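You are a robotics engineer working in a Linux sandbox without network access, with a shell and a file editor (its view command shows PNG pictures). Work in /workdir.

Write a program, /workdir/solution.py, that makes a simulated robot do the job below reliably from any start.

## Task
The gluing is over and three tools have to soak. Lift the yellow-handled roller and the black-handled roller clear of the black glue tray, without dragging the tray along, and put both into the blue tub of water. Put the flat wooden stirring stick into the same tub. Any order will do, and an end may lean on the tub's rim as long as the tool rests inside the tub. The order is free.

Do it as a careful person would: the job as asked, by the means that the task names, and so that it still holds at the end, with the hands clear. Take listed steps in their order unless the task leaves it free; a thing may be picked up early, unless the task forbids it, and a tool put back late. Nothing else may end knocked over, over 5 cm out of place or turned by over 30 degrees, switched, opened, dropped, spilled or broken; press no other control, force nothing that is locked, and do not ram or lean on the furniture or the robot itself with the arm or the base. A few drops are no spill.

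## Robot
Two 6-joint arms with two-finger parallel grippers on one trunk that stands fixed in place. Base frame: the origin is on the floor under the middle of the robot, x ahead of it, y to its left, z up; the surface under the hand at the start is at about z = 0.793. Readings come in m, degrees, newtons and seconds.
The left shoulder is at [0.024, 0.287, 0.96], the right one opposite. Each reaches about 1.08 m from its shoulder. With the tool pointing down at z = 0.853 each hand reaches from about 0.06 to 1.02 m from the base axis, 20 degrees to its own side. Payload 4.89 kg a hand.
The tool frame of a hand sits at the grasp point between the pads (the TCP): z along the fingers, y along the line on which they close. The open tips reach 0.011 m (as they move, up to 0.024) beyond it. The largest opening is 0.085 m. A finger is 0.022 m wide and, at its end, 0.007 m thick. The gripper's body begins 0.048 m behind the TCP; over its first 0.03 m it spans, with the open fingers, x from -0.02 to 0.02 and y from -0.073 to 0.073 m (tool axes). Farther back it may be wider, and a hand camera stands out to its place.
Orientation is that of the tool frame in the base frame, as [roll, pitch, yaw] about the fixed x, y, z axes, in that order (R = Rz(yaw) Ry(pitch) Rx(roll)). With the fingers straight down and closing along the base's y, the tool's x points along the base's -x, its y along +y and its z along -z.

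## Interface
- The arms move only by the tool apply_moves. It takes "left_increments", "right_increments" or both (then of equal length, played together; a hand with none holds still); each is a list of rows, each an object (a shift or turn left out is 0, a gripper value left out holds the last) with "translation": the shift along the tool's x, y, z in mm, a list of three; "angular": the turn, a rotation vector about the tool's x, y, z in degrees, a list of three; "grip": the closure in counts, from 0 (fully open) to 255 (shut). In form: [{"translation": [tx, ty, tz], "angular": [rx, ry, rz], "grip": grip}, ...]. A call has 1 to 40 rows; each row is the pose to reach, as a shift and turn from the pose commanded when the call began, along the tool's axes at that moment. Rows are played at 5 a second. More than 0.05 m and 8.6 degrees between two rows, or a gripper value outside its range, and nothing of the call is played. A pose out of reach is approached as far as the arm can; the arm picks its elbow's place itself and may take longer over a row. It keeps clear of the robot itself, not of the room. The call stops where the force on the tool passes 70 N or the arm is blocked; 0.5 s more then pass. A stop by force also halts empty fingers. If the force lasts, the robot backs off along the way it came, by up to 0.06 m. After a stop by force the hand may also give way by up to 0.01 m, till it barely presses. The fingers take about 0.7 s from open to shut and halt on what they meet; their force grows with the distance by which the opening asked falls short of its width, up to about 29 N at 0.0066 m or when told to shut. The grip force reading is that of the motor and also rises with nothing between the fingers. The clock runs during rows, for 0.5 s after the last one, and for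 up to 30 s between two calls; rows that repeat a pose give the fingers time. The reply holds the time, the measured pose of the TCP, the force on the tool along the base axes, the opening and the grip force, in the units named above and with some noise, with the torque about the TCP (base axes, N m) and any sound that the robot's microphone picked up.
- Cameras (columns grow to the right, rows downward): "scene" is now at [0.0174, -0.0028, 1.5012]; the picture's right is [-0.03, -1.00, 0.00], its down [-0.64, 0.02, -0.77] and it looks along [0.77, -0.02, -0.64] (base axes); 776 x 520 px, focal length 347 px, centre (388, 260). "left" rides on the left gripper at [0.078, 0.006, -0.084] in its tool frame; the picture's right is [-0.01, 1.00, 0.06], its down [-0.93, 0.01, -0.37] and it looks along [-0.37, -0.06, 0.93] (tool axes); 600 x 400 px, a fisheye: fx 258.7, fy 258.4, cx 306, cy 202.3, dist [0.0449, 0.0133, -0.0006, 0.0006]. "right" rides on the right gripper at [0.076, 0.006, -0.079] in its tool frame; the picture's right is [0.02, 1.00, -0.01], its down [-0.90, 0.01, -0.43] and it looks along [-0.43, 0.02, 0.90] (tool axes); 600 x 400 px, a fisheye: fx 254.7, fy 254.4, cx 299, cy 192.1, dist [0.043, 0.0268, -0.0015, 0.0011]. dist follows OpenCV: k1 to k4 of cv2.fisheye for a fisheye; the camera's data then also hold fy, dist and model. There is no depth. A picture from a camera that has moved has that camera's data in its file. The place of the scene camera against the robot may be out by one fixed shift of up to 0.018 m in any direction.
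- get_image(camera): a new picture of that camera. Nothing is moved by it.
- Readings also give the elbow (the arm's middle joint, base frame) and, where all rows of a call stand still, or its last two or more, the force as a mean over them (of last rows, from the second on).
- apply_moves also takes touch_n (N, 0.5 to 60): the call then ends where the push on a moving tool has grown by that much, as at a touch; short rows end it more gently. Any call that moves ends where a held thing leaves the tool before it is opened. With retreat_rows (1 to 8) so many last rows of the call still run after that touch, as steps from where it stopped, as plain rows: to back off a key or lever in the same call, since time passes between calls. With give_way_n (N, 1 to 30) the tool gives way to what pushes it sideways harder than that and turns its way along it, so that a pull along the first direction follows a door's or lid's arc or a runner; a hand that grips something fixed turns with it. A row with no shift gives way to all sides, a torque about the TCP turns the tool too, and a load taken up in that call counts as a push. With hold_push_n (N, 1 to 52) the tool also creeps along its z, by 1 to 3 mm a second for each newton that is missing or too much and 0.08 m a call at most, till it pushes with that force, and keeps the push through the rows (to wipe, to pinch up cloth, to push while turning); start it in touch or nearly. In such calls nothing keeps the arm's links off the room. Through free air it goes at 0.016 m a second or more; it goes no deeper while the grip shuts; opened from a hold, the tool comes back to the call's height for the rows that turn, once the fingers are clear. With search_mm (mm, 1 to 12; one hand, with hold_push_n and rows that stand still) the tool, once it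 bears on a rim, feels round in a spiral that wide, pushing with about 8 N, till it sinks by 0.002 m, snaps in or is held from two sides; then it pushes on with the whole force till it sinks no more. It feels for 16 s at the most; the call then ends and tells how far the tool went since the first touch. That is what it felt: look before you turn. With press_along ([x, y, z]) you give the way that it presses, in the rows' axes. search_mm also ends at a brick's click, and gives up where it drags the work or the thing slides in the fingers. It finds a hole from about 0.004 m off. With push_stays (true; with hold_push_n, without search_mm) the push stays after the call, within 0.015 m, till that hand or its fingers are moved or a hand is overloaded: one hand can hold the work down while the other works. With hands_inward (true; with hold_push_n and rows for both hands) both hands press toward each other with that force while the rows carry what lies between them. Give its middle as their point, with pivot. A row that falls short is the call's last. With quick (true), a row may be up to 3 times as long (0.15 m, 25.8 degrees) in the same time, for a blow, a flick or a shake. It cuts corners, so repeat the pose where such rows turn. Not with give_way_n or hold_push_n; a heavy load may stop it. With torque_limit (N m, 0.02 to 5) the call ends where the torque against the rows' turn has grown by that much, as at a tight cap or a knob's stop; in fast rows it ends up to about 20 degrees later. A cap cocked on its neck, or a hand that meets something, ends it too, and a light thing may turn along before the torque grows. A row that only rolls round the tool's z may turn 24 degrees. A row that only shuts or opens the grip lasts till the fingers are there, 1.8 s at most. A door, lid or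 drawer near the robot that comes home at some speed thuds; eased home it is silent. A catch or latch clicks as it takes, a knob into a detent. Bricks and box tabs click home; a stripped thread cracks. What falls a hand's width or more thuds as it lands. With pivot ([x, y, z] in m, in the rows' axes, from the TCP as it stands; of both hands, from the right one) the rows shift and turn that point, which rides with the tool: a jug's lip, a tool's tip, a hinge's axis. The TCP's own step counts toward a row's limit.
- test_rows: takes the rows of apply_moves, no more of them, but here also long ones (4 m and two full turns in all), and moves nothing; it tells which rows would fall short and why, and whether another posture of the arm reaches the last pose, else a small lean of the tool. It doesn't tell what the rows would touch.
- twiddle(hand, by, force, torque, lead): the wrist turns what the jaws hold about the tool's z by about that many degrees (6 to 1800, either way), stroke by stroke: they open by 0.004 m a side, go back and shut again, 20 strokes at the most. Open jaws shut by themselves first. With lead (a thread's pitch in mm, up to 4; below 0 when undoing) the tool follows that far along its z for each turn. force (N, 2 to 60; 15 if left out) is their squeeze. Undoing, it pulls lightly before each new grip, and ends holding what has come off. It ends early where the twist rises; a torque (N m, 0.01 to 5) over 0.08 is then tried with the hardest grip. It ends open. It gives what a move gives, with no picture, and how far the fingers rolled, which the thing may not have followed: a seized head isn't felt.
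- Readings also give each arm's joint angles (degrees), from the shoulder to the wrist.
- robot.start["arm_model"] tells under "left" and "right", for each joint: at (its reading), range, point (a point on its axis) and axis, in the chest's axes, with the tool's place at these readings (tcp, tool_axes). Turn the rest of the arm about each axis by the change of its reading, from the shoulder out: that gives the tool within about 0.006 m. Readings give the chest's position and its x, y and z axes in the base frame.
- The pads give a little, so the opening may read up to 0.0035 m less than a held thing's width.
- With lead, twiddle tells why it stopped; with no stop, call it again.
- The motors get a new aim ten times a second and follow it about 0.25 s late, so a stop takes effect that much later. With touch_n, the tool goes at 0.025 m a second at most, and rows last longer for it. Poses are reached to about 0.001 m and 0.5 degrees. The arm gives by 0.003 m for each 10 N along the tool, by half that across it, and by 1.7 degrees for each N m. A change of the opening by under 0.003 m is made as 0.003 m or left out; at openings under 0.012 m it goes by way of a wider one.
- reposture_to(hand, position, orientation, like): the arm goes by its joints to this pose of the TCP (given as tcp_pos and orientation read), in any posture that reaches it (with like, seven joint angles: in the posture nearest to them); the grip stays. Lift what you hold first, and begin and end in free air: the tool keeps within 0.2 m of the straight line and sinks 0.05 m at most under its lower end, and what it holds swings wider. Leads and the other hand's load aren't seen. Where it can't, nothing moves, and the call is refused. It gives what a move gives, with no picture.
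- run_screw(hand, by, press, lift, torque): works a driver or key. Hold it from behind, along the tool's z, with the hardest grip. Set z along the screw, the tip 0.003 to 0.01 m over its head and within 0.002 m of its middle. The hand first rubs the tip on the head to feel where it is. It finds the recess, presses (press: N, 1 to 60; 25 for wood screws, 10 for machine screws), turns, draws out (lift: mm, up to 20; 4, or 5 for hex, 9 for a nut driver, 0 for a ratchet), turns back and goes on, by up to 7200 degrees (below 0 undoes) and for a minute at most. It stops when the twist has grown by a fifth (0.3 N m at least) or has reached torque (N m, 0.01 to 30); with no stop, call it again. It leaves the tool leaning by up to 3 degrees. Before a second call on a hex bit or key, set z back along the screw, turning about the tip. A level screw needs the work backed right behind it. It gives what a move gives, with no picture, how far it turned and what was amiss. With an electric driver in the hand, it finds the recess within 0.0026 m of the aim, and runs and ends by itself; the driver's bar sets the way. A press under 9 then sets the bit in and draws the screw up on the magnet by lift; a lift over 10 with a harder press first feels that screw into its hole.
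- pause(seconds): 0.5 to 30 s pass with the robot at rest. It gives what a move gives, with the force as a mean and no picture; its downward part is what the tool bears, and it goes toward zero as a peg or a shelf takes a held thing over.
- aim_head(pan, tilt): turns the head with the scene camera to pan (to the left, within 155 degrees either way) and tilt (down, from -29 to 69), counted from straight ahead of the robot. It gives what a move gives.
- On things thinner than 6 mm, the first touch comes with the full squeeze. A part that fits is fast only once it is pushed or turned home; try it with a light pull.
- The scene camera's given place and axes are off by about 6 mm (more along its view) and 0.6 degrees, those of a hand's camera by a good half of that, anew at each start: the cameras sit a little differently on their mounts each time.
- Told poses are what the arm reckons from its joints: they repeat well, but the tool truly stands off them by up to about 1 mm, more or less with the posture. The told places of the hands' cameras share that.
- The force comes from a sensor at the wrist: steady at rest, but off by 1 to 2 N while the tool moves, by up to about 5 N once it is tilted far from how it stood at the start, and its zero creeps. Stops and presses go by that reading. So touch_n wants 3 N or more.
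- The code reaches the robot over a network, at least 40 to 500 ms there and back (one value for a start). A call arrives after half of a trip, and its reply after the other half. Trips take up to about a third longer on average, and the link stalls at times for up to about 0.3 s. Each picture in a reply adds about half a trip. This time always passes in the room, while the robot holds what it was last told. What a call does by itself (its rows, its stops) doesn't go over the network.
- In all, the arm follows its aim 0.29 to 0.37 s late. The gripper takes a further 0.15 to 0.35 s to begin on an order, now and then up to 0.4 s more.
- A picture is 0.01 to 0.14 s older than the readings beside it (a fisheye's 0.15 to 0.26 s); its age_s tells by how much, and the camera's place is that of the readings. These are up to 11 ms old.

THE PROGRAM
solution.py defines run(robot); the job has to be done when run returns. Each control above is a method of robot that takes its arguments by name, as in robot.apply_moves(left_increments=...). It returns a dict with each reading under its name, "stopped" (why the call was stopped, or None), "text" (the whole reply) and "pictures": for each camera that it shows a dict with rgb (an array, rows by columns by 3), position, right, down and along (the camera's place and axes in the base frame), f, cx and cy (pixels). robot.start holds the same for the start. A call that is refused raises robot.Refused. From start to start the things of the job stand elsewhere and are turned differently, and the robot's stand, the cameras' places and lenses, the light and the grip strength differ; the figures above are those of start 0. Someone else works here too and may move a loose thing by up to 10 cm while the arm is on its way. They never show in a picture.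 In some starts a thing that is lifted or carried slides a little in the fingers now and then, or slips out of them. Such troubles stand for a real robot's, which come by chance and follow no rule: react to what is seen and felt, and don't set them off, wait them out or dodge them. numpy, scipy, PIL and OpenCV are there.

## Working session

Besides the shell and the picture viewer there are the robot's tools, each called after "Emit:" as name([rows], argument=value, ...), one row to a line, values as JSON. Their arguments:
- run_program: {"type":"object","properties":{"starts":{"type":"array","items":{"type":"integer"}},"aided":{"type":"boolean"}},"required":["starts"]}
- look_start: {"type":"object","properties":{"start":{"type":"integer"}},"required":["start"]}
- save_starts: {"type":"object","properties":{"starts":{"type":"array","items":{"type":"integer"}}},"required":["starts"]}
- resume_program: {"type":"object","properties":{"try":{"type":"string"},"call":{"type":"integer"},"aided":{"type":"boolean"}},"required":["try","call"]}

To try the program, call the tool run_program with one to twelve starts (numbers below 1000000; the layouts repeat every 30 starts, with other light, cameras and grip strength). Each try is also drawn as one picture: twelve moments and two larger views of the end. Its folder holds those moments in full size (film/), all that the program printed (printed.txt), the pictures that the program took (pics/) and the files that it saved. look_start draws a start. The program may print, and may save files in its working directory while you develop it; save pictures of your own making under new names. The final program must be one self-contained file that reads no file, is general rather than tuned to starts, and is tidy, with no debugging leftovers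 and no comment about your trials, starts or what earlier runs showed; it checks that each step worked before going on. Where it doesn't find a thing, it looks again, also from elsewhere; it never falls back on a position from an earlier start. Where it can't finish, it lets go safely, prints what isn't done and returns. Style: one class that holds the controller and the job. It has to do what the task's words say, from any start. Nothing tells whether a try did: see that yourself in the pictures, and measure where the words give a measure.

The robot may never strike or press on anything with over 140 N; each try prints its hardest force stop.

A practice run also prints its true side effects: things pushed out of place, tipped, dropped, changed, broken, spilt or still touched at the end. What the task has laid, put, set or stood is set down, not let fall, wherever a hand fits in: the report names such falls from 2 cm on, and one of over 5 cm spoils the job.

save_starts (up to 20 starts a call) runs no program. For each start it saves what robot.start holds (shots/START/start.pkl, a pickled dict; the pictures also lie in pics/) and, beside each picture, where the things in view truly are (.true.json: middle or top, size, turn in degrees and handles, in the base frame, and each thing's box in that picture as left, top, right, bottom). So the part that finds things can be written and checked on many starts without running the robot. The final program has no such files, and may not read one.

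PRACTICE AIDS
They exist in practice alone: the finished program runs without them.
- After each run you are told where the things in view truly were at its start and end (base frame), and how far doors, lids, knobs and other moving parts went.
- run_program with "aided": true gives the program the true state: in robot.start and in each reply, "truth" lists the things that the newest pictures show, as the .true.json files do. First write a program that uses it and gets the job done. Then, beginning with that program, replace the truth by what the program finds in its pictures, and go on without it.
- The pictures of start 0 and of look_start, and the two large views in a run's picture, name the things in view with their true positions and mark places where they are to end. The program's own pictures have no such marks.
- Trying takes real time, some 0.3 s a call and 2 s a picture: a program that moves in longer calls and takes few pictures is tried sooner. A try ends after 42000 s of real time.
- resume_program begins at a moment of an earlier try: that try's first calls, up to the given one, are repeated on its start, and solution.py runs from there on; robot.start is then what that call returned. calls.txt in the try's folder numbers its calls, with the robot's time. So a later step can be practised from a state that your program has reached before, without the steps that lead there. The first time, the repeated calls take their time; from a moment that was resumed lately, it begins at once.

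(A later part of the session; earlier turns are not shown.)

```bash
cd /workdir/dev; ls; cat job.py
```

```text
base.py
cal.pkl
data.py
debug.py
geo.py
head.py
job.py
m1.png
m2.png
mk.sh
mont.py
rec.py
rock_experiment.py
short.sh
summ.py
t1.py
t10.py
t11.py
t12.py
t13.py
t14.py
t2.py
t3.py
t4.py
t5.py
t6.py
t7.py
t8.py
t9.py


# ---------------------------------------------------------------- planning
# Bodies are chains of balls; a ball is x, y, z and radius.

def tool_balls(name):
    if name == "stick":
        return along_path([(-0.089, 0, 0, 0.009), (0.089, 0, 0, 0.009)], 0.015)
    handle, wire, _ = roller_parts(name)
    core = [(NAP_REACH, side * (NAP_HALF[name] - NAP_RADIUS), 0, NAP_RADIUS) for side in (1, -1)]
    corners = [(NAP_REACH + x, y, 0, 0.005) for x, y, _ in rectangle((NAP_RADIUS - 0.005, NAP_HALF[name] - 0.004))[1:]]
    return np.vstack([along_path(part, 0.012) for part in (handle, wire, core)] + corners)


def hand_balls(opening):
    fingers = [[(0, side * (opening / 2 + 0.002), -0.012, 0.012), (0, side * (opening / 2 + 0.016), 0.026, 0.018),
                (0, side * (opening / 10 + 0.043), 0.066, 0.021)] for side in (1, -1)]
    wrist = [(0, 0, 0.09, 0.040), (0, 0, 0.15, 0.052), (0, 0, 0.30, 0.050)]
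    camera = [(-0.078, 0, 0.105, 0.034), (-0.05, 0, 0.13, 0.034)]
    return np.vstack([along_path(part, 0.022) for part in (*fingers, wrist, camera)])


def balls_at(pose, balls):
    return np.column_stack([placed(pose, balls[:, :3]), balls[:, 3]])


def block_distance(points, half):
    """Signed distance from a block or a rectangle about the origin."""
    excess = abs(points) - half
    return np.linalg.norm(np.maximum(excess, 0), axis=-1) + np.minimum(excess.max(-1), 0)


def lack(values, wanted):
    return np.maximum(wanted - values, 0)


def leaning_poses(spacing, turn, least_span):
    """Poses in the tub's frame of a roller with its nap afloat and its handle on the rim, and the span between."""
    steps = [np.linspace(-half, half, int(2 * half / spacing) + 1) for half in TUB_HALF - NAP_RADIUS]
    grid = np.array(list(product(*steps, range(-180, 180, turn))))
    way = ahead(grid[:, 2])[:, :2]
    span = ((TUB_HALF + np.sign(way) * grid[:, :2]) / (abs(way) + 1e-9)).min(1)
    nap_height = WATER_LEVEL + 0.004
    pitch = np.degrees(np.arctan2(HANDLE_RADIUS - nap_height, span))
    naps = np.column_stack([grid[:, :2], nap_height + 0 * span, grid[:, 2], pitch, 0 * span])
    return compose(naps[span > least_span], pose_at((-NAP_REACH, 0, 0))), span[span > least_span]


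def resting_poses(name, roll, leave_room):
    """Poses in the tub's frame at which a tool may be let go, and what each of them costs."""
    if name == "stick":
        return np.array([pose_at((0, 0, WATER_LEVEL - 0.007), heading) for heading in (35, -35, 145, -145)]), 0.0
    poses, span = leaning_poses(0.004, 5, 0.145)
    poses[:, 5] = roll
    balls = tool_balls(name)
    head = balls[balls[:, 0] > NAP_REACH - 0.04]
    walls = -block_distance(placed_at_each(poses, head[:, :3])[..., :2], TUB_HALF) - head[:, 3]
    cost = lack(span, 0.18)
    if leave_room:      # lengthwise and to one side, so that the other roller fits in head to tail
        sideways = (poses[:, :3] * axes_of(poses)[:, :, 1]).sum(1)
        cost += 0.004 * abs(wrap(poses[:, 3], 180)) - 0.7 * sideways
    fits = walls.min(1) > 0.003
    return poses[fits], cost[fits]


def rests_inside(name, pose):
    """Whether a tool at this pose in the tub's frame has its weight in the tub and reaches down into it."""
    low, middle = placed(pose, [(0, 0, 0)] * 2 if name == "stick" else [(NAP_REACH, 0, 0), (HANDLE_HALF, 0, 0)])
    return low[2] < -0.015 and max(block_distance(point[:2], TUB_HALF) for point in (low, middle)) < 0


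def grasp_pose(thing, offset, near_heading):
    """The hand astride a thing, offset along it and heading whichever way is nearer."""
    heading = near_heading + wrap(thing[3] - near_heading, 180)
    pitch = np.clip(thing[4] * np.cos(np.radians(heading - thing[3])), -25, 25)
    return raised(pose_at(placed(thing, (offset, 0, 0)), heading, pitch), 0.004)


def steps_between(start, end, step, turn):
    change = end - start
    count = max(1, np.linalg.norm(change[:3]) / step, abs(change[3:]).sum() / turn)
    return list(np.linspace(start, end, int(np.ceil(count)) + 1)[1:])


def nearer_hand(point):
    return "left" if point[1] > 0.03 else "right"


# ---------------------------------------------------------------- the job

class Setback(Exception):
    """A step did not work."""


class SoakingJob:
    """Drives the robot, and keeps track of where things are."""

    def __init__(self, robot):
        self.robot = robot
        self.readings = robot.start
        self.camera_shift = {camera: np.zeros(3) for camera in ("scene", *SIDE)}
        self.bench_tint = {}
        self.bench = ROUGH_BENCH_HEIGHT
        self.clutter = None         # points of the bench's plane that are not bare bench
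        self.box = None
        self.last_seen = {}         # poses of the tub and the tools
        self.soaking = {}           # poses of the tools in the tub, in its frame
        self.held = None            # name, pose in the hand, and the hand's pose where it was taken
        self.missed_grips = dict.fromkeys(TOOLS, 0)

    # ---- moving

    def pose(self, hand):
        """The hand's pose, its heading counting whole turns of the wrist."""
        axes = Rotation.from_euler("xyz", self.readings[f"{hand}_orientation"], degrees=True).as_matrix()
        pose = pose_from(self.readings[f"{hand}_tcp_pos"], axes @ HAND_TO_TOOL)
        joints = self.readings[f"{hand}_joint angles"]
        wrist = SIDE[hand] * (joints[-1] - joints[0])
        pose[3] = wrist + wrap(pose[3] - wrist)
        return pose

    def opening(self, hand):
        return self.readings[f"{hand}_grip_width"]

    def rows(self, hand, poses):
        start = self.pose(hand)
        tool = axes_of(start) @ HAND_TO_TOOL
        return {f"{hand}_increments": [
            {"translation": (1000 * (pose[:3] - start[:3]) @ tool).tolist(),
             "angular": Rotation.from_matrix(tool.T @ axes_of(pose) @ HAND_TO_TOOL).as_rotvec(degrees=True).tolist()}
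            for pose in poses]}

    def reaches(self, hand, *waypoints):
        """Whether the arm can follow the waypoints and has some turn of the wrist to spare at their end."""
        spare = pose_at((0, 0, 0), 5)
        path = [self.pose(hand), *waypoints, waypoints[-1] + spare, waypoints[-1] - spare]
        poses = [pose for a, b in zip(path, path[1:]) for pose in steps_between(a, b, 0.3, 60)]
        return f"{hand} hand would fall short" not in self.robot.test_rows(**self.rows(hand, poses))

    def move(self, hand, *waypoints, step=None, touch=None):
        """Go through the waypoints in straight lines, halting at each.  Tells whether a touch ended the move."""
        top_step, turn = (0.025, 6) if self.held else (0.045, 8)
        path = [self.pose(hand), *waypoints]
        poses = [pose for a, b in zip(path, path[1:]) if not np.allclose(a, b)
                 for pose in (*steps_between(a, b, step or top_step, turn), b)]
        return self.play(hand, [*poses, path[-1]], touch)

    def play(self, hand, poses, touch=None):
        """Send one row for each pose, and check that the hand and its load got there."""
        for part in np.array_split(poses, (len(poses) + 39) // 40):
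            self.readings = self.robot.apply_moves(**self.rows(hand, part), **({"touch_n": touch} if touch else {}))
            stopped = self.readings["stopped"]
            if self.held:
                self.check_grip(hand)
            if stopped and "as much as was asked" in stopped:
                return True
            if stopped:
                raise Setback(stopped)
            if np.linalg.norm((self.pose(hand) - part[-1])[:3]) > 0.015:
                raise Setback(f"the {hand} hand did not get where it was sent")
        return False

    def grip(self, hand, opening):
        counts = int(round(255 * (1 - opening / FULL_OPENING)))
        self.readings = self.robot.apply_moves(**{f"{hand}_increments": [{"grip": counts}] * 2})

    def check_grip(self, hand):
        name = self.held.name
        self.last_seen[name] = compose(self.pose(hand), self.held.pose)
        if self.opening(hand) < 0.0015:
            self.held = None
            raise Setback(f"{LABELS[name]} is not in the fingers")
        if not 0.012 < self.opening(hand) < 0.027:
            raise Setback(f"{LABELS[name]} sits wrongly in the fingers")

    def go_over_top(self, hand, goal):
        start = self.pose(hand)
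        if abs((goal - start) / [0.01, 0.01, 0.02, 3, 3, 3]).max() > 1:
            self.move(hand, *(at_height(pose, self.bench + TRAVEL_HEIGHT) for pose in (start, goal)), goal)

    def park(self, hand):
        self.go_over_top(hand, pose_at((0.48, SIDE[hand] * 0.62, self.bench + TRAVEL_HEIGHT)))

    def travel(self, hand, goal):
        """Bring an empty hand to a goal by way of the free air, with the other arm out of its way."""
        self.park("left" if hand == "right" else "right")
        self.go_over_top(hand, goal)

    # ---- keeping clear

    def gaps(self, poses, opening):
        """For each pose: how near the hand and its load come to the tub, the rollers in it or the gift box."""
        balls = hand_balls(opening)
        if self.held:
            balls = np.vstack([balls, balls_at(self.held.pose, tool_balls(self.held.name))])
        points = placed_at_each(poses, balls[:, :3])
        in_tub = local(self.last_seen["tub"], points)
        beside = abs(block_distance(in_tub[..., :2], TUB_HALF + TUB_LIP / 2)) - TUB_LIP / 2
        gaps = np.hypot(np.maximum(beside, 0), np.maximum(in_tub[..., 2], 0))
        for name in NAP_HALF.keys() & self.soaking.keys():
            roller = balls_at(self.soaking[name], tool_balls(name))
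            distance, nearest = cKDTree(roller[:, :3]).query(in_tub)
            gaps = np.minimum(gaps, distance - roller[nearest, 3])
        if self.box is not None:
            gaps = np.minimum(gaps, block_distance(local(self.box, points), BOX_HALF) - 0.012)
        return (gaps - balls[:, 3]).min(-1)

    def room(self, points):
        """How far the bare bench extends round each point."""
        return self.clutter.query(points[..., :2])[0]

    def carrying_path(self, hand, end, *onward):
        """A clear way for the loaded hand to the end pose and on from it, or None if there is none in reach."""
        start = self.pose(hand)
        short_turn = wrap(end[3] - start[3])
        for turn in (short_turn, short_turn - np.copysign(360, short_turn)):
            heading = start[3] + turn
            last = [pose_at(pose[:3], heading + wrap(pose[3] - heading), *pose[4:]) for pose in (end, *onward)]
            first = pose_at((*start[:2], end[2]), start[3], *end[4:])
            paths = np.array([
                [first, *(pose_at((x, y + aside, end[2]), start[3] + share * turn, *end[4:]) for share in shares),
                 last[0]]
                for x, y in (start[:2], (start[:2] + end[:2]) / 2, end[:2], self.last_seen["tub"][:2])
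                for aside in (0, 0.08, -0.08, 0.18, -0.18) for shares in ((0.5, 0.5), (0, 1))])
            gaps = self.gaps(np.linspace(paths[:, :-1], paths[:, 1:], 20, axis=2), self.opening(hand))
            length = np.linalg.norm(np.diff(paths[..., :3], axis=1), axis=2).sum(1)
            best = np.argmin(length.round(3) + 20 * lack(gaps, 0.02).max((1, 2)) + 60 * lack(gaps, 0.02).mean((1, 2)))
            if gaps[best].min() > min(0.003, gaps[best, 0, 0] - 0.003) and self.reaches(hand, *paths[best, :-1], *last):
                return [*paths[best, :-1], *last]
        return None

    # ---- looking

    def picture(self, camera):
        return self.robot.get_image(camera=camera)["pictures"][camera]

    def look(self, camera):
        own_hand = (self.pose(camera), self.opening(camera)) if camera in SIDE else ()
        view = make_view(self.picture(camera), self.bench_tint.get(camera), *own_hand, shift=self.camera_shift[camera])
        self.bench_tint[camera] = view.bench_tint
        return view

    def calibrate(self, hand):
        """Find where the hand's camera really sits from how it sees the fingers against the bench."""
        views = []
        for y in (0.24, 0.34):
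            self.go_over_top(hand, pose_at((0.46, SIDE[hand] * y, self.bench + TRAVEL_HEIGHT), pitch=22))
            view = make_view(self.picture(hand), self.bench_tint.get(hand))
            self.bench_tint[hand] = view.bench_tint
            views.append(seen_from(view, self.pose(hand)))
        fingers = fit(views, "fingers", np.zeros(6), (0.005, 0.005, 0.005, 0, 0, 0))
        if convincing(fingers, edge=0.45, colour=0.3):
            self.camera_shift[hand] = -fingers.pose[:3]
        self.park(hand)

    def survey(self):
        """Calibrate the cameras, and find the tub, the obstacles and roughly where the tools are."""
        self.readings = self.robot.aim_head(pan=0, tilt=46)
        for hand in SIDE:
            self.calibrate(hand)
        overview = self.look("scene")
        middle, half = (0.65, 0.0), (0.30, 0.62)
        self.last_seen["tub"] = search(overview, "tub", middle, half, self.bench).pose
        self.inspect_tub("right")
        tub = self.last_seen["tub"]
        self.bench = tub[2] - TUB_HEIGHT
        from_head = search(self.look("scene"), "tub", tub[:2], (0.04, 0.04), self.bench)
        if convincing(from_head):
            self.camera_shift["scene"] = (tub - from_head.pose)[:3]
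            overview.eye += self.camera_shift["scene"]

        stands = np.array([pose_at((x, y, self.bench + BOX_HALF[2]), heading) for x, y, heading in
                           product(np.arange(0.6, 1.15, 0.015), np.arange(-0.7, 0.5, 0.015), range(-30, 31, 6))])
        box = best_fit([overview], "box", best_of([overview], "box", stands, 3), (0.01, 0.01, 0, 3, 0, 0))
        self.box = box.pose if convincing(box, edge=0.4, colour=0.4) else None
        plane = level_grid(middle, (0.5, 0.9), self.bench, 0.006)
        bare = cv2.medianBlur(sample(overview.colours[COLOURS.index("wood")], project(overview, plane)), 3) > 0.5
        self.clutter = cKDTree(plane[~bare][:, :2])
        for name in TOOLS:
            self.last_seen[name] = search(overview, name, middle, half, self.bench).pose

    def find(self, name):
        """Look for a thing from above where it was last seen, then from all over the bench."""
        hint = np.clip(self.last_seen[name][:2] + (0.04, 0), (0.45, -0.6), (0.85, 0.6))
        spots = sorted(product((0.55, 0.8), (-0.48, -0.16, 0.16, 0.48)), key=lambda spot: np.linalg.norm(spot - hint))
        for spot, heading in [(hint, 0), *((spot, 0) for spot in spots), (hint, 70), (hint, -70)]:
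            hand = nearer_hand(spot)
            self.travel(hand, pose_at((*spot, self.bench + TRAVEL_HEIGHT), heading))
            sighting = search(self.look(hand), name, spot, (0.24, 0.26), self.bench)
            if convincing(sighting, edge=0.78 if name == "stick" else 0.65) and sighting.seen > 0.6:
< truncated lines 321-354 >
...s that this view shows resting in the tub."""
        tub = self.last_seen["tub"]
        leaning, _ = leaning_poses(0.0075, 4, 0.1)
        leaning = np.column_stack([placed(tub, leaning[:, :3]), leaning[:, 3:] + tub[3:]])
        found = {}
        for name in NAP_HALF:
            roller = best_fit([view], name, best_of([view], name, leaning, 4), (0.005, 0.005, 0.004, 3, 3, 14))
            if convincing(roller, colour=0.8) and roller.seen > 0.6:
                found[name] = roller.pose
        water = within_rim(view, tub, [ball for name in found for ball in balls_at(found[name], tool_balls(name))])
        guesses = scan(water, "stick", tub[:2], (0.06, 0.06), tub[2] + WATER_LEVEL, 4)
        stick = best_fit([water], "stick", guesses, (0.004, 0.004, 0.004, 2, 4, 0))
        if convincing(stick, edge=0.6, colour=0.53):
            found["stick"] = stick.pose
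        poses = {name: compose(invert(tub), pose) for name, pose in found.items()}
        return {name: pose for name, pose in poses.items() if rests_inside(name, pose)}

    def refit(self, views, name, spread):
        """Make sure that a tool still lies where it was last seen, and refine its pose."""
        sighting = fit(views, name, self.last_seen[name], spread)
        if not convincing(sighting, edge=0.75 if name == "stick" else 0.6):
            raise Setback(f"{LABELS[name]} is not where it was seen")
        self.last_seen[name] = sighting.pose

    def watch_load(self, hand):
        """See how the load sits in the fingers, and whether the tub has been moved."""
        views = [self.look(hand), self.look("scene")]
        in_hand = [seen_from(view, self.pose(hand)) for view in views]
        name = self.held.name
        guesses = [self.held.pose + pose_at((0, 0, 0), pitch=sag) for sag in (0, 10, -8)]
        load = best_fit(in_hand, name, guesses, (0.004, 0.0007, 0.004, 0.7, 5, 0 if name == "stick" else 2))
        if not convincing(judge(in_hand, name, load.pose), edge=0.25, colour=0.45):
            raise Setback(f"{LABELS[name]} is not to be seen in the fingers")
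        self.held.pose = load.pose

        known = self.last_seen["tub"]
        guesses = [known, *scan(views[1], "tub", known[:2], (0.14, 0.14), known[2], 1)]
        tub = best_fit(views, "tub", guesses, (0.004, 0.004, 0, 2, 0, 0))
        if not convincing(tub, edge=0.3, colour=0.4):
            raise Setback("the tub is not to be seen")
        if np.linalg.norm((tub.pose - known)[:2]) > 0.005 or abs(wrap(tub.pose[3] - known[3], 180)) > 3:
            self.note_tub(tub.pose)

    # ---- picking up

    def choose_grasp(self, hand, name, opening):
        """Where along a tool and at which heading to take it.  After a missed grip another place is preferred."""
        thing = self.last_seen[name]
        reach, places = (0.08, (0, 0, 0.05, -0.05)) if name == "stick" else (0.04, (-0.025, -0.025, 0.03, -0.04))
        place = places[self.missed_grips[name] % len(places)]
        options = np.array(list(product(np.arange(-reach, reach + 0.001, 0.005),
                                        wrap(thing[3], 180) + np.array([0, 180, -180]))))
        grasps = np.array([grasp_pose(thing, *option) for option in options])
        grasps[:, 2] = np.maximum(grasps[:, 2], self.bench + tip_reach(opening))
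        gaps = np.minimum(self.gaps(np.linspace(grasps, raised(grasps, 0.1), 4), opening).min(0),
                          self.gaps(raised(grasps, 0.13), FULL_OPENING))
        cost = abs(options[:, 0] - place) + 0.0003 * abs(options[:, 1]) + 15 * lack(gaps, 0.005)
        if name == "stick":
            cost += 1.5 * lack(self.room(grasps), 0.07)
        for heading in dict.fromkeys(options[np.argsort(cost), 1]):
            best = np.argmin(np.where(options[:, 1] == heading, cost, np.inf))
            if self.reaches(hand, at_height(grasps[best], self.bench + TRAVEL_HEIGHT), grasps[best]):
                return options[best]
        raise Setback(f"{LABELS[name]} is out of reach")

    def approach(self, hand, name):
        """Bring the fingers just over a tool, measuring it on the way.  Returns the pose for the grip."""
        opening = 0.030 if name == "stick" else 0.042
        choice = self.choose_grasp(hand, name, opening)
        above = raised(grasp_pose(self.last_seen[name], *choice), 0.14)
        sides = np.array([above + pose_at(side * 0.07 * ahead(above[3] + 90) + (0, 0, 0.04)) for side in (1, -1)])
        self.travel(hand, sides[np.argmax(self.gaps(sides, FULL_OPENING))])
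        views = [self.look(hand)]
        self.move(hand, above)
        views.append(self.look(hand))
        self.refit(views, name, (0.006, 0.006, 0.008, 2, 4, 0 if name == "stick" else 4))
        if self.lies_flat(name):
            self.last_seen[name] = at_height(self.last_seen[name], self.bench + STICK_HALF[2]) * [1, 1, 1, 1, 0, 0]
        self.grip(hand, opening)
        self.move(hand, raised(grasp_pose(self.last_seen[name], *choice), 0.045))
        self.refit([self.look(hand)], name, (0.003, 0.003, 0, 1.5, 0, 0))
        return grasp_pose(self.last_seen[name], *choice)

    def lies_flat(self, name):
        return name == "stick" and self.last_seen[name][2] < self.bench + 0.011

    def take(self, hand, name):
        """Feel down beside a tool and shut the fingers on it."""
        grasp = self.approach(hand, name)
        flat, thing = self.lies_flat(name), self.last_seen[name]
        reach = tip_reach(self.opening(hand))
        grasp[2] = max(grasp[2], self.bench + reach + (-0.008 if flat else 0.003))
        self.move(hand, at_height(grasp, thing[2] + reach + (0.009 if flat else 0.016)))
        tare = self.readings[f"{hand}_contact_force"][2]
        touched = self.move(hand, grasp, step=0.002, touch=4)
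        tips = self.pose(hand)[2] - reach
        if tips > thing[2] + (0.004 if flat else -0.005):
            self.missed_grips[name] += 1
            raise Setback(f"the fingers did not get down beside {LABELS[name]}")
        if touched and flat:
            self.bench = tips
            thing = at_height(thing, tips + STICK_HALF[2])
        elif touched:       # the tips must not rub on the tray as they shut
            self.move(hand, raised(self.pose(hand), 0.003))
        self.grip(hand, 0)
        here = self.pose(hand)
        self.held = SimpleNamespace(name=name, pose=compose(invert(here), thing), taken_at=here, tare=tare)
        try:
            self.check_grip(hand)
        except Setback:
            self.missed_grips[name] += 1
            raise

    def take_roller(self, hand, name):
        """Grip the handle and ease the roller up, weighing it to be sure that the tray stays behind."""
        self.take(hand, name)
        self.move(hand, raised(self.held.taken_at, 0.025), step=0.004)
        if self.held.tare - self.readings[f"{hand}_contact_force"][2] > 2.2:
            self.missed_grips[name] += 1
            raise Setback(f"something comes up with {LABELS[name]}")

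    def take_stick(self, hand):
        """Pinch the stick, bring it to where there is room, and get a firm hold on its middle."""
        for _ in range(3):
            self.take(hand, "stick")
            if not self.lies_flat("stick"):
                return
            self.shift_to_free_bench(hand)
            if abs(self.held.pose[0]) < 0.012:
                self.seat_stick(hand)
                return
            self.put_back(hand)
        raise Setback("the middle of the stirring stick is out of the fingers' reach")

    def shift_to_free_bench(self, hand):
        """Skim the stick over the bench to the nearest place with room for tilting the hand."""
        here = self.pose(hand)
        steps = np.linspace(-0.18, 0.18, 13)
        changes = np.array([pose_at((x, y, 0), turn) for x, y, turn in product(steps, steps, range(-90, 91, 15))
                            if turn == 0 or abs(here[3] + turn) < 115])
        ways = np.linspace(here, here + changes, 8)
        tilted = np.array([ways[-1] + pose_at((0, 0, 0), pitch=sign * (ROCKING_ANGLE + 3)) for sign in (1, -1)])
        room = self.room(placed_at_each(ways, placed(self.held.pose, tool_balls("stick")[::3, :3]))).min(-1)
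        cost = (np.linalg.norm(changes[:, :2], axis=1) + 0.0006 * abs(changes[:, 3])
                + 20 * lack(self.gaps(tilted, self.opening(hand)).min(0), 0.025)
                + 60 * lack(self.gaps(ways, self.opening(hand)), 0.008).mean(0)
                + 10 * lack(room[-1], 0.035) + 10 * lack(room, 0.02).mean(0))
        change = changes[np.argmin(cost)]
        if change.any():
            self.move(hand, raised(here, 0.004), raised(here + change, 0.004), step=0.015)
            self.held.taken_at = here + change

    def seat_stick(self, hand):
        """Rock the hand so that the bench levers the stick, end after end, up from the tips onto the pads."""
        reach = tip_reach(self.opening(hand))
        tips = placed(self.pose(hand), (0, 0, -reach))
        heading = self.pose(hand)[3]
        swings = [0, *[ROCKING_ANGLE, -ROCKING_ANGLE] * 7, 9]
        pitches = along_path(np.array(swings)[:, None], 5.6)[:, 0]
        poses = []
        for pitch in pitches:
            height = self.bench + 0.002 + 0.011 * abs(np.sin(np.radians(pitch)))
            pivot = pose_at((*tips[:2], height), heading, pitch)
            poses.append(pose_at(placed(pivot, (0, 0, reach)), heading, pitch))
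        self.play(hand, poses)
        self.move(hand, pose_at((*tips[:2], self.bench + reach + 0.012), heading))
        self.held.pose[2] = -reach / 2

    # ---- laying down

    def carrying_height(self):
        tops = [(balls_at(self.soaking[name], tool_balls(name))[:, 2:].sum(1)).max() for name in self.soaking]
        return self.last_seen["tub"][2] + max([0, *tops]) + (0.032 if self.held.name == "stick" else 0.062)

    def plan_delivery(self, hand):
        """Waypoints to a hover over the best place in the tub, followed by the pose for letting go."""
        name, tub = self.held.name, self.last_seen["tub"]
        rests, cost = resting_poses(name, self.held.pose[5], leave_room=not NAP_HALF.keys() & self.soaking.keys())
        rests = np.column_stack([placed(tub, rests[:, :3]), rests[:, 3:] + tub[3:]])
        levels = rests * [1, 1, 0, 1, 0, 1] + pose_at((0, 0, self.carrying_height()))
        levels[:, :3] -= ahead(rests[:, 3]) * NAP_REACH * (1 - np.cos(np.radians(rests[:, 4:5])))
        hovers, goals = (compose(poses, invert(self.held.pose)) for poses in (levels, rests))
        goals[:, 3] = hovers[:, 3] + wrap(goals[:, 3] - hovers[:, 3])
        gaps = self.gaps(np.linspace(hovers, raised(goals, 0.014), 7), self.opening(hand)).min(0)
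        change = hovers - self.pose(hand)
        cost += 10 * lack(gaps, 0.008) + 0.05 * np.linalg.norm(change[:, :2], axis=1) + 1e-4 * abs(wrap(change[:, 3]))
        order = [index for index in np.argsort(cost) if gaps[index] > -0.012]
        for heading in dict.fromkeys(rests[order, 3]):
            best = next(index for index in order if rests[index, 3] == heading)
            path = self.carrying_path(hand, hovers[best], goals[best])
            if path:
                return path
        raise Setback(f"there is no clear way into the tub for {LABELS[name]}")

    def deliver(self, hand):
        """Carry the load over the tub, look again, lower it in by feel and let go."""
        for _ in range(6):
            self.watch_load(hand)
            *way, hover, goal = self.plan_delivery(hand)
            change = hover - self.pose(hand)
            if np.linalg.norm(change[:2]) > 0.03 or abs(change[3]) > 12:
                self.move(hand, *way, hover)
                continue
            self.move(hand, hover)
            if not self.move(hand, raised(goal, 0.014), touch=6):
                depth = 0 if self.held.name == "stick" else 0.008
                self.move(hand, raised(goal, -depth), step=0.002, touch=3)
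            if self.pose(hand)[2] < goal[2] + 0.024:
                self.release(hand)
                return
            self.move(hand, hover)
        raise Setback(f"{LABELS[self.held.name]} does not go down into the tub")

    def put_back(self, hand):
        """Set the load down where it was taken."""
        spot, here = self.held.taken_at, self.pose(hand)
        if here[2] > spot[2] + 0.03:
            above = at_height(spot, max(self.carrying_height(), spot[2] + 0.03))
            self.move(hand, *(self.carrying_path(hand, above, raised(spot, 0.03)) or [here]))
        self.move(hand, at_height(self.pose(hand), spot[2]), step=0.003, touch=4)
        self.release(hand)

    def release(self, hand):
        """Open just enough, draw the fingers straight up into the free air and open them wide."""
        if self.held:
            self.grip(hand, 0.034 if self.held.name == "stick" else 0.048)
            self.held = None
        here = self.pose(hand)
        if here[2] < self.bench + 0.2:
            self.move(hand, raised(here, 0.04), step=0.01)
        self.move(hand, at_height(here, self.bench + TRAVEL_HEIGHT))
        self.grip(hand, FULL_OPENING)

    def recover(self, hand):
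        """Leave the hand empty and clear after a setback."""
        for _ in range(2):
            try:
                self.put_back(hand) if self.held else self.release(hand)
                return
            except Setback as setback:
                print(f"While letting go: {setback}.")
        self.release(hand)

    # ---- the whole

    def soak(self, name):
        """Try a few times to get one tool into the tub."""
        for _ in range(ATTEMPTS):
            if name in self.soaking:
                return
            if not self.find(name):
                print(f"Could not find {LABELS[name]}.")
                return
            hand, delivered = nearer_hand(self.last_seen[name]), None
            try:
                self.take_stick(hand) if name == "stick" else self.take_roller(hand, name)
                self.deliver(hand)
                delivered = name
            except Setback as setback:
                print(f"Setback: {setback}.")
                self.recover(hand)
            self.inspect_tub(hand, delivered)

    def run(self):
        try:
            self.survey()
            for name in TOOLS * 2:
                self.soak(name)
        except (Setback, self.robot.Refused) as reason:
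            print(f"Giving up: {reason}.")
        for hand in sorted(SIDE, key=self.opening):
            try:
                if self.held:
                    self.recover(hand)
                self.park(hand)
            except (Setback, self.robot.Refused) as reason:
                print(f"The {hand} hand could not withdraw: {reason}.")
        missing = [LABELS[name] for name in TOOLS if name not in self.soaking]
        print(f"Not done, not seen in the tub: {', '.join(missing)}." if missing else "All three tools are in the tub.")


def run(robot):
    SoakingJob(robot).run()
```

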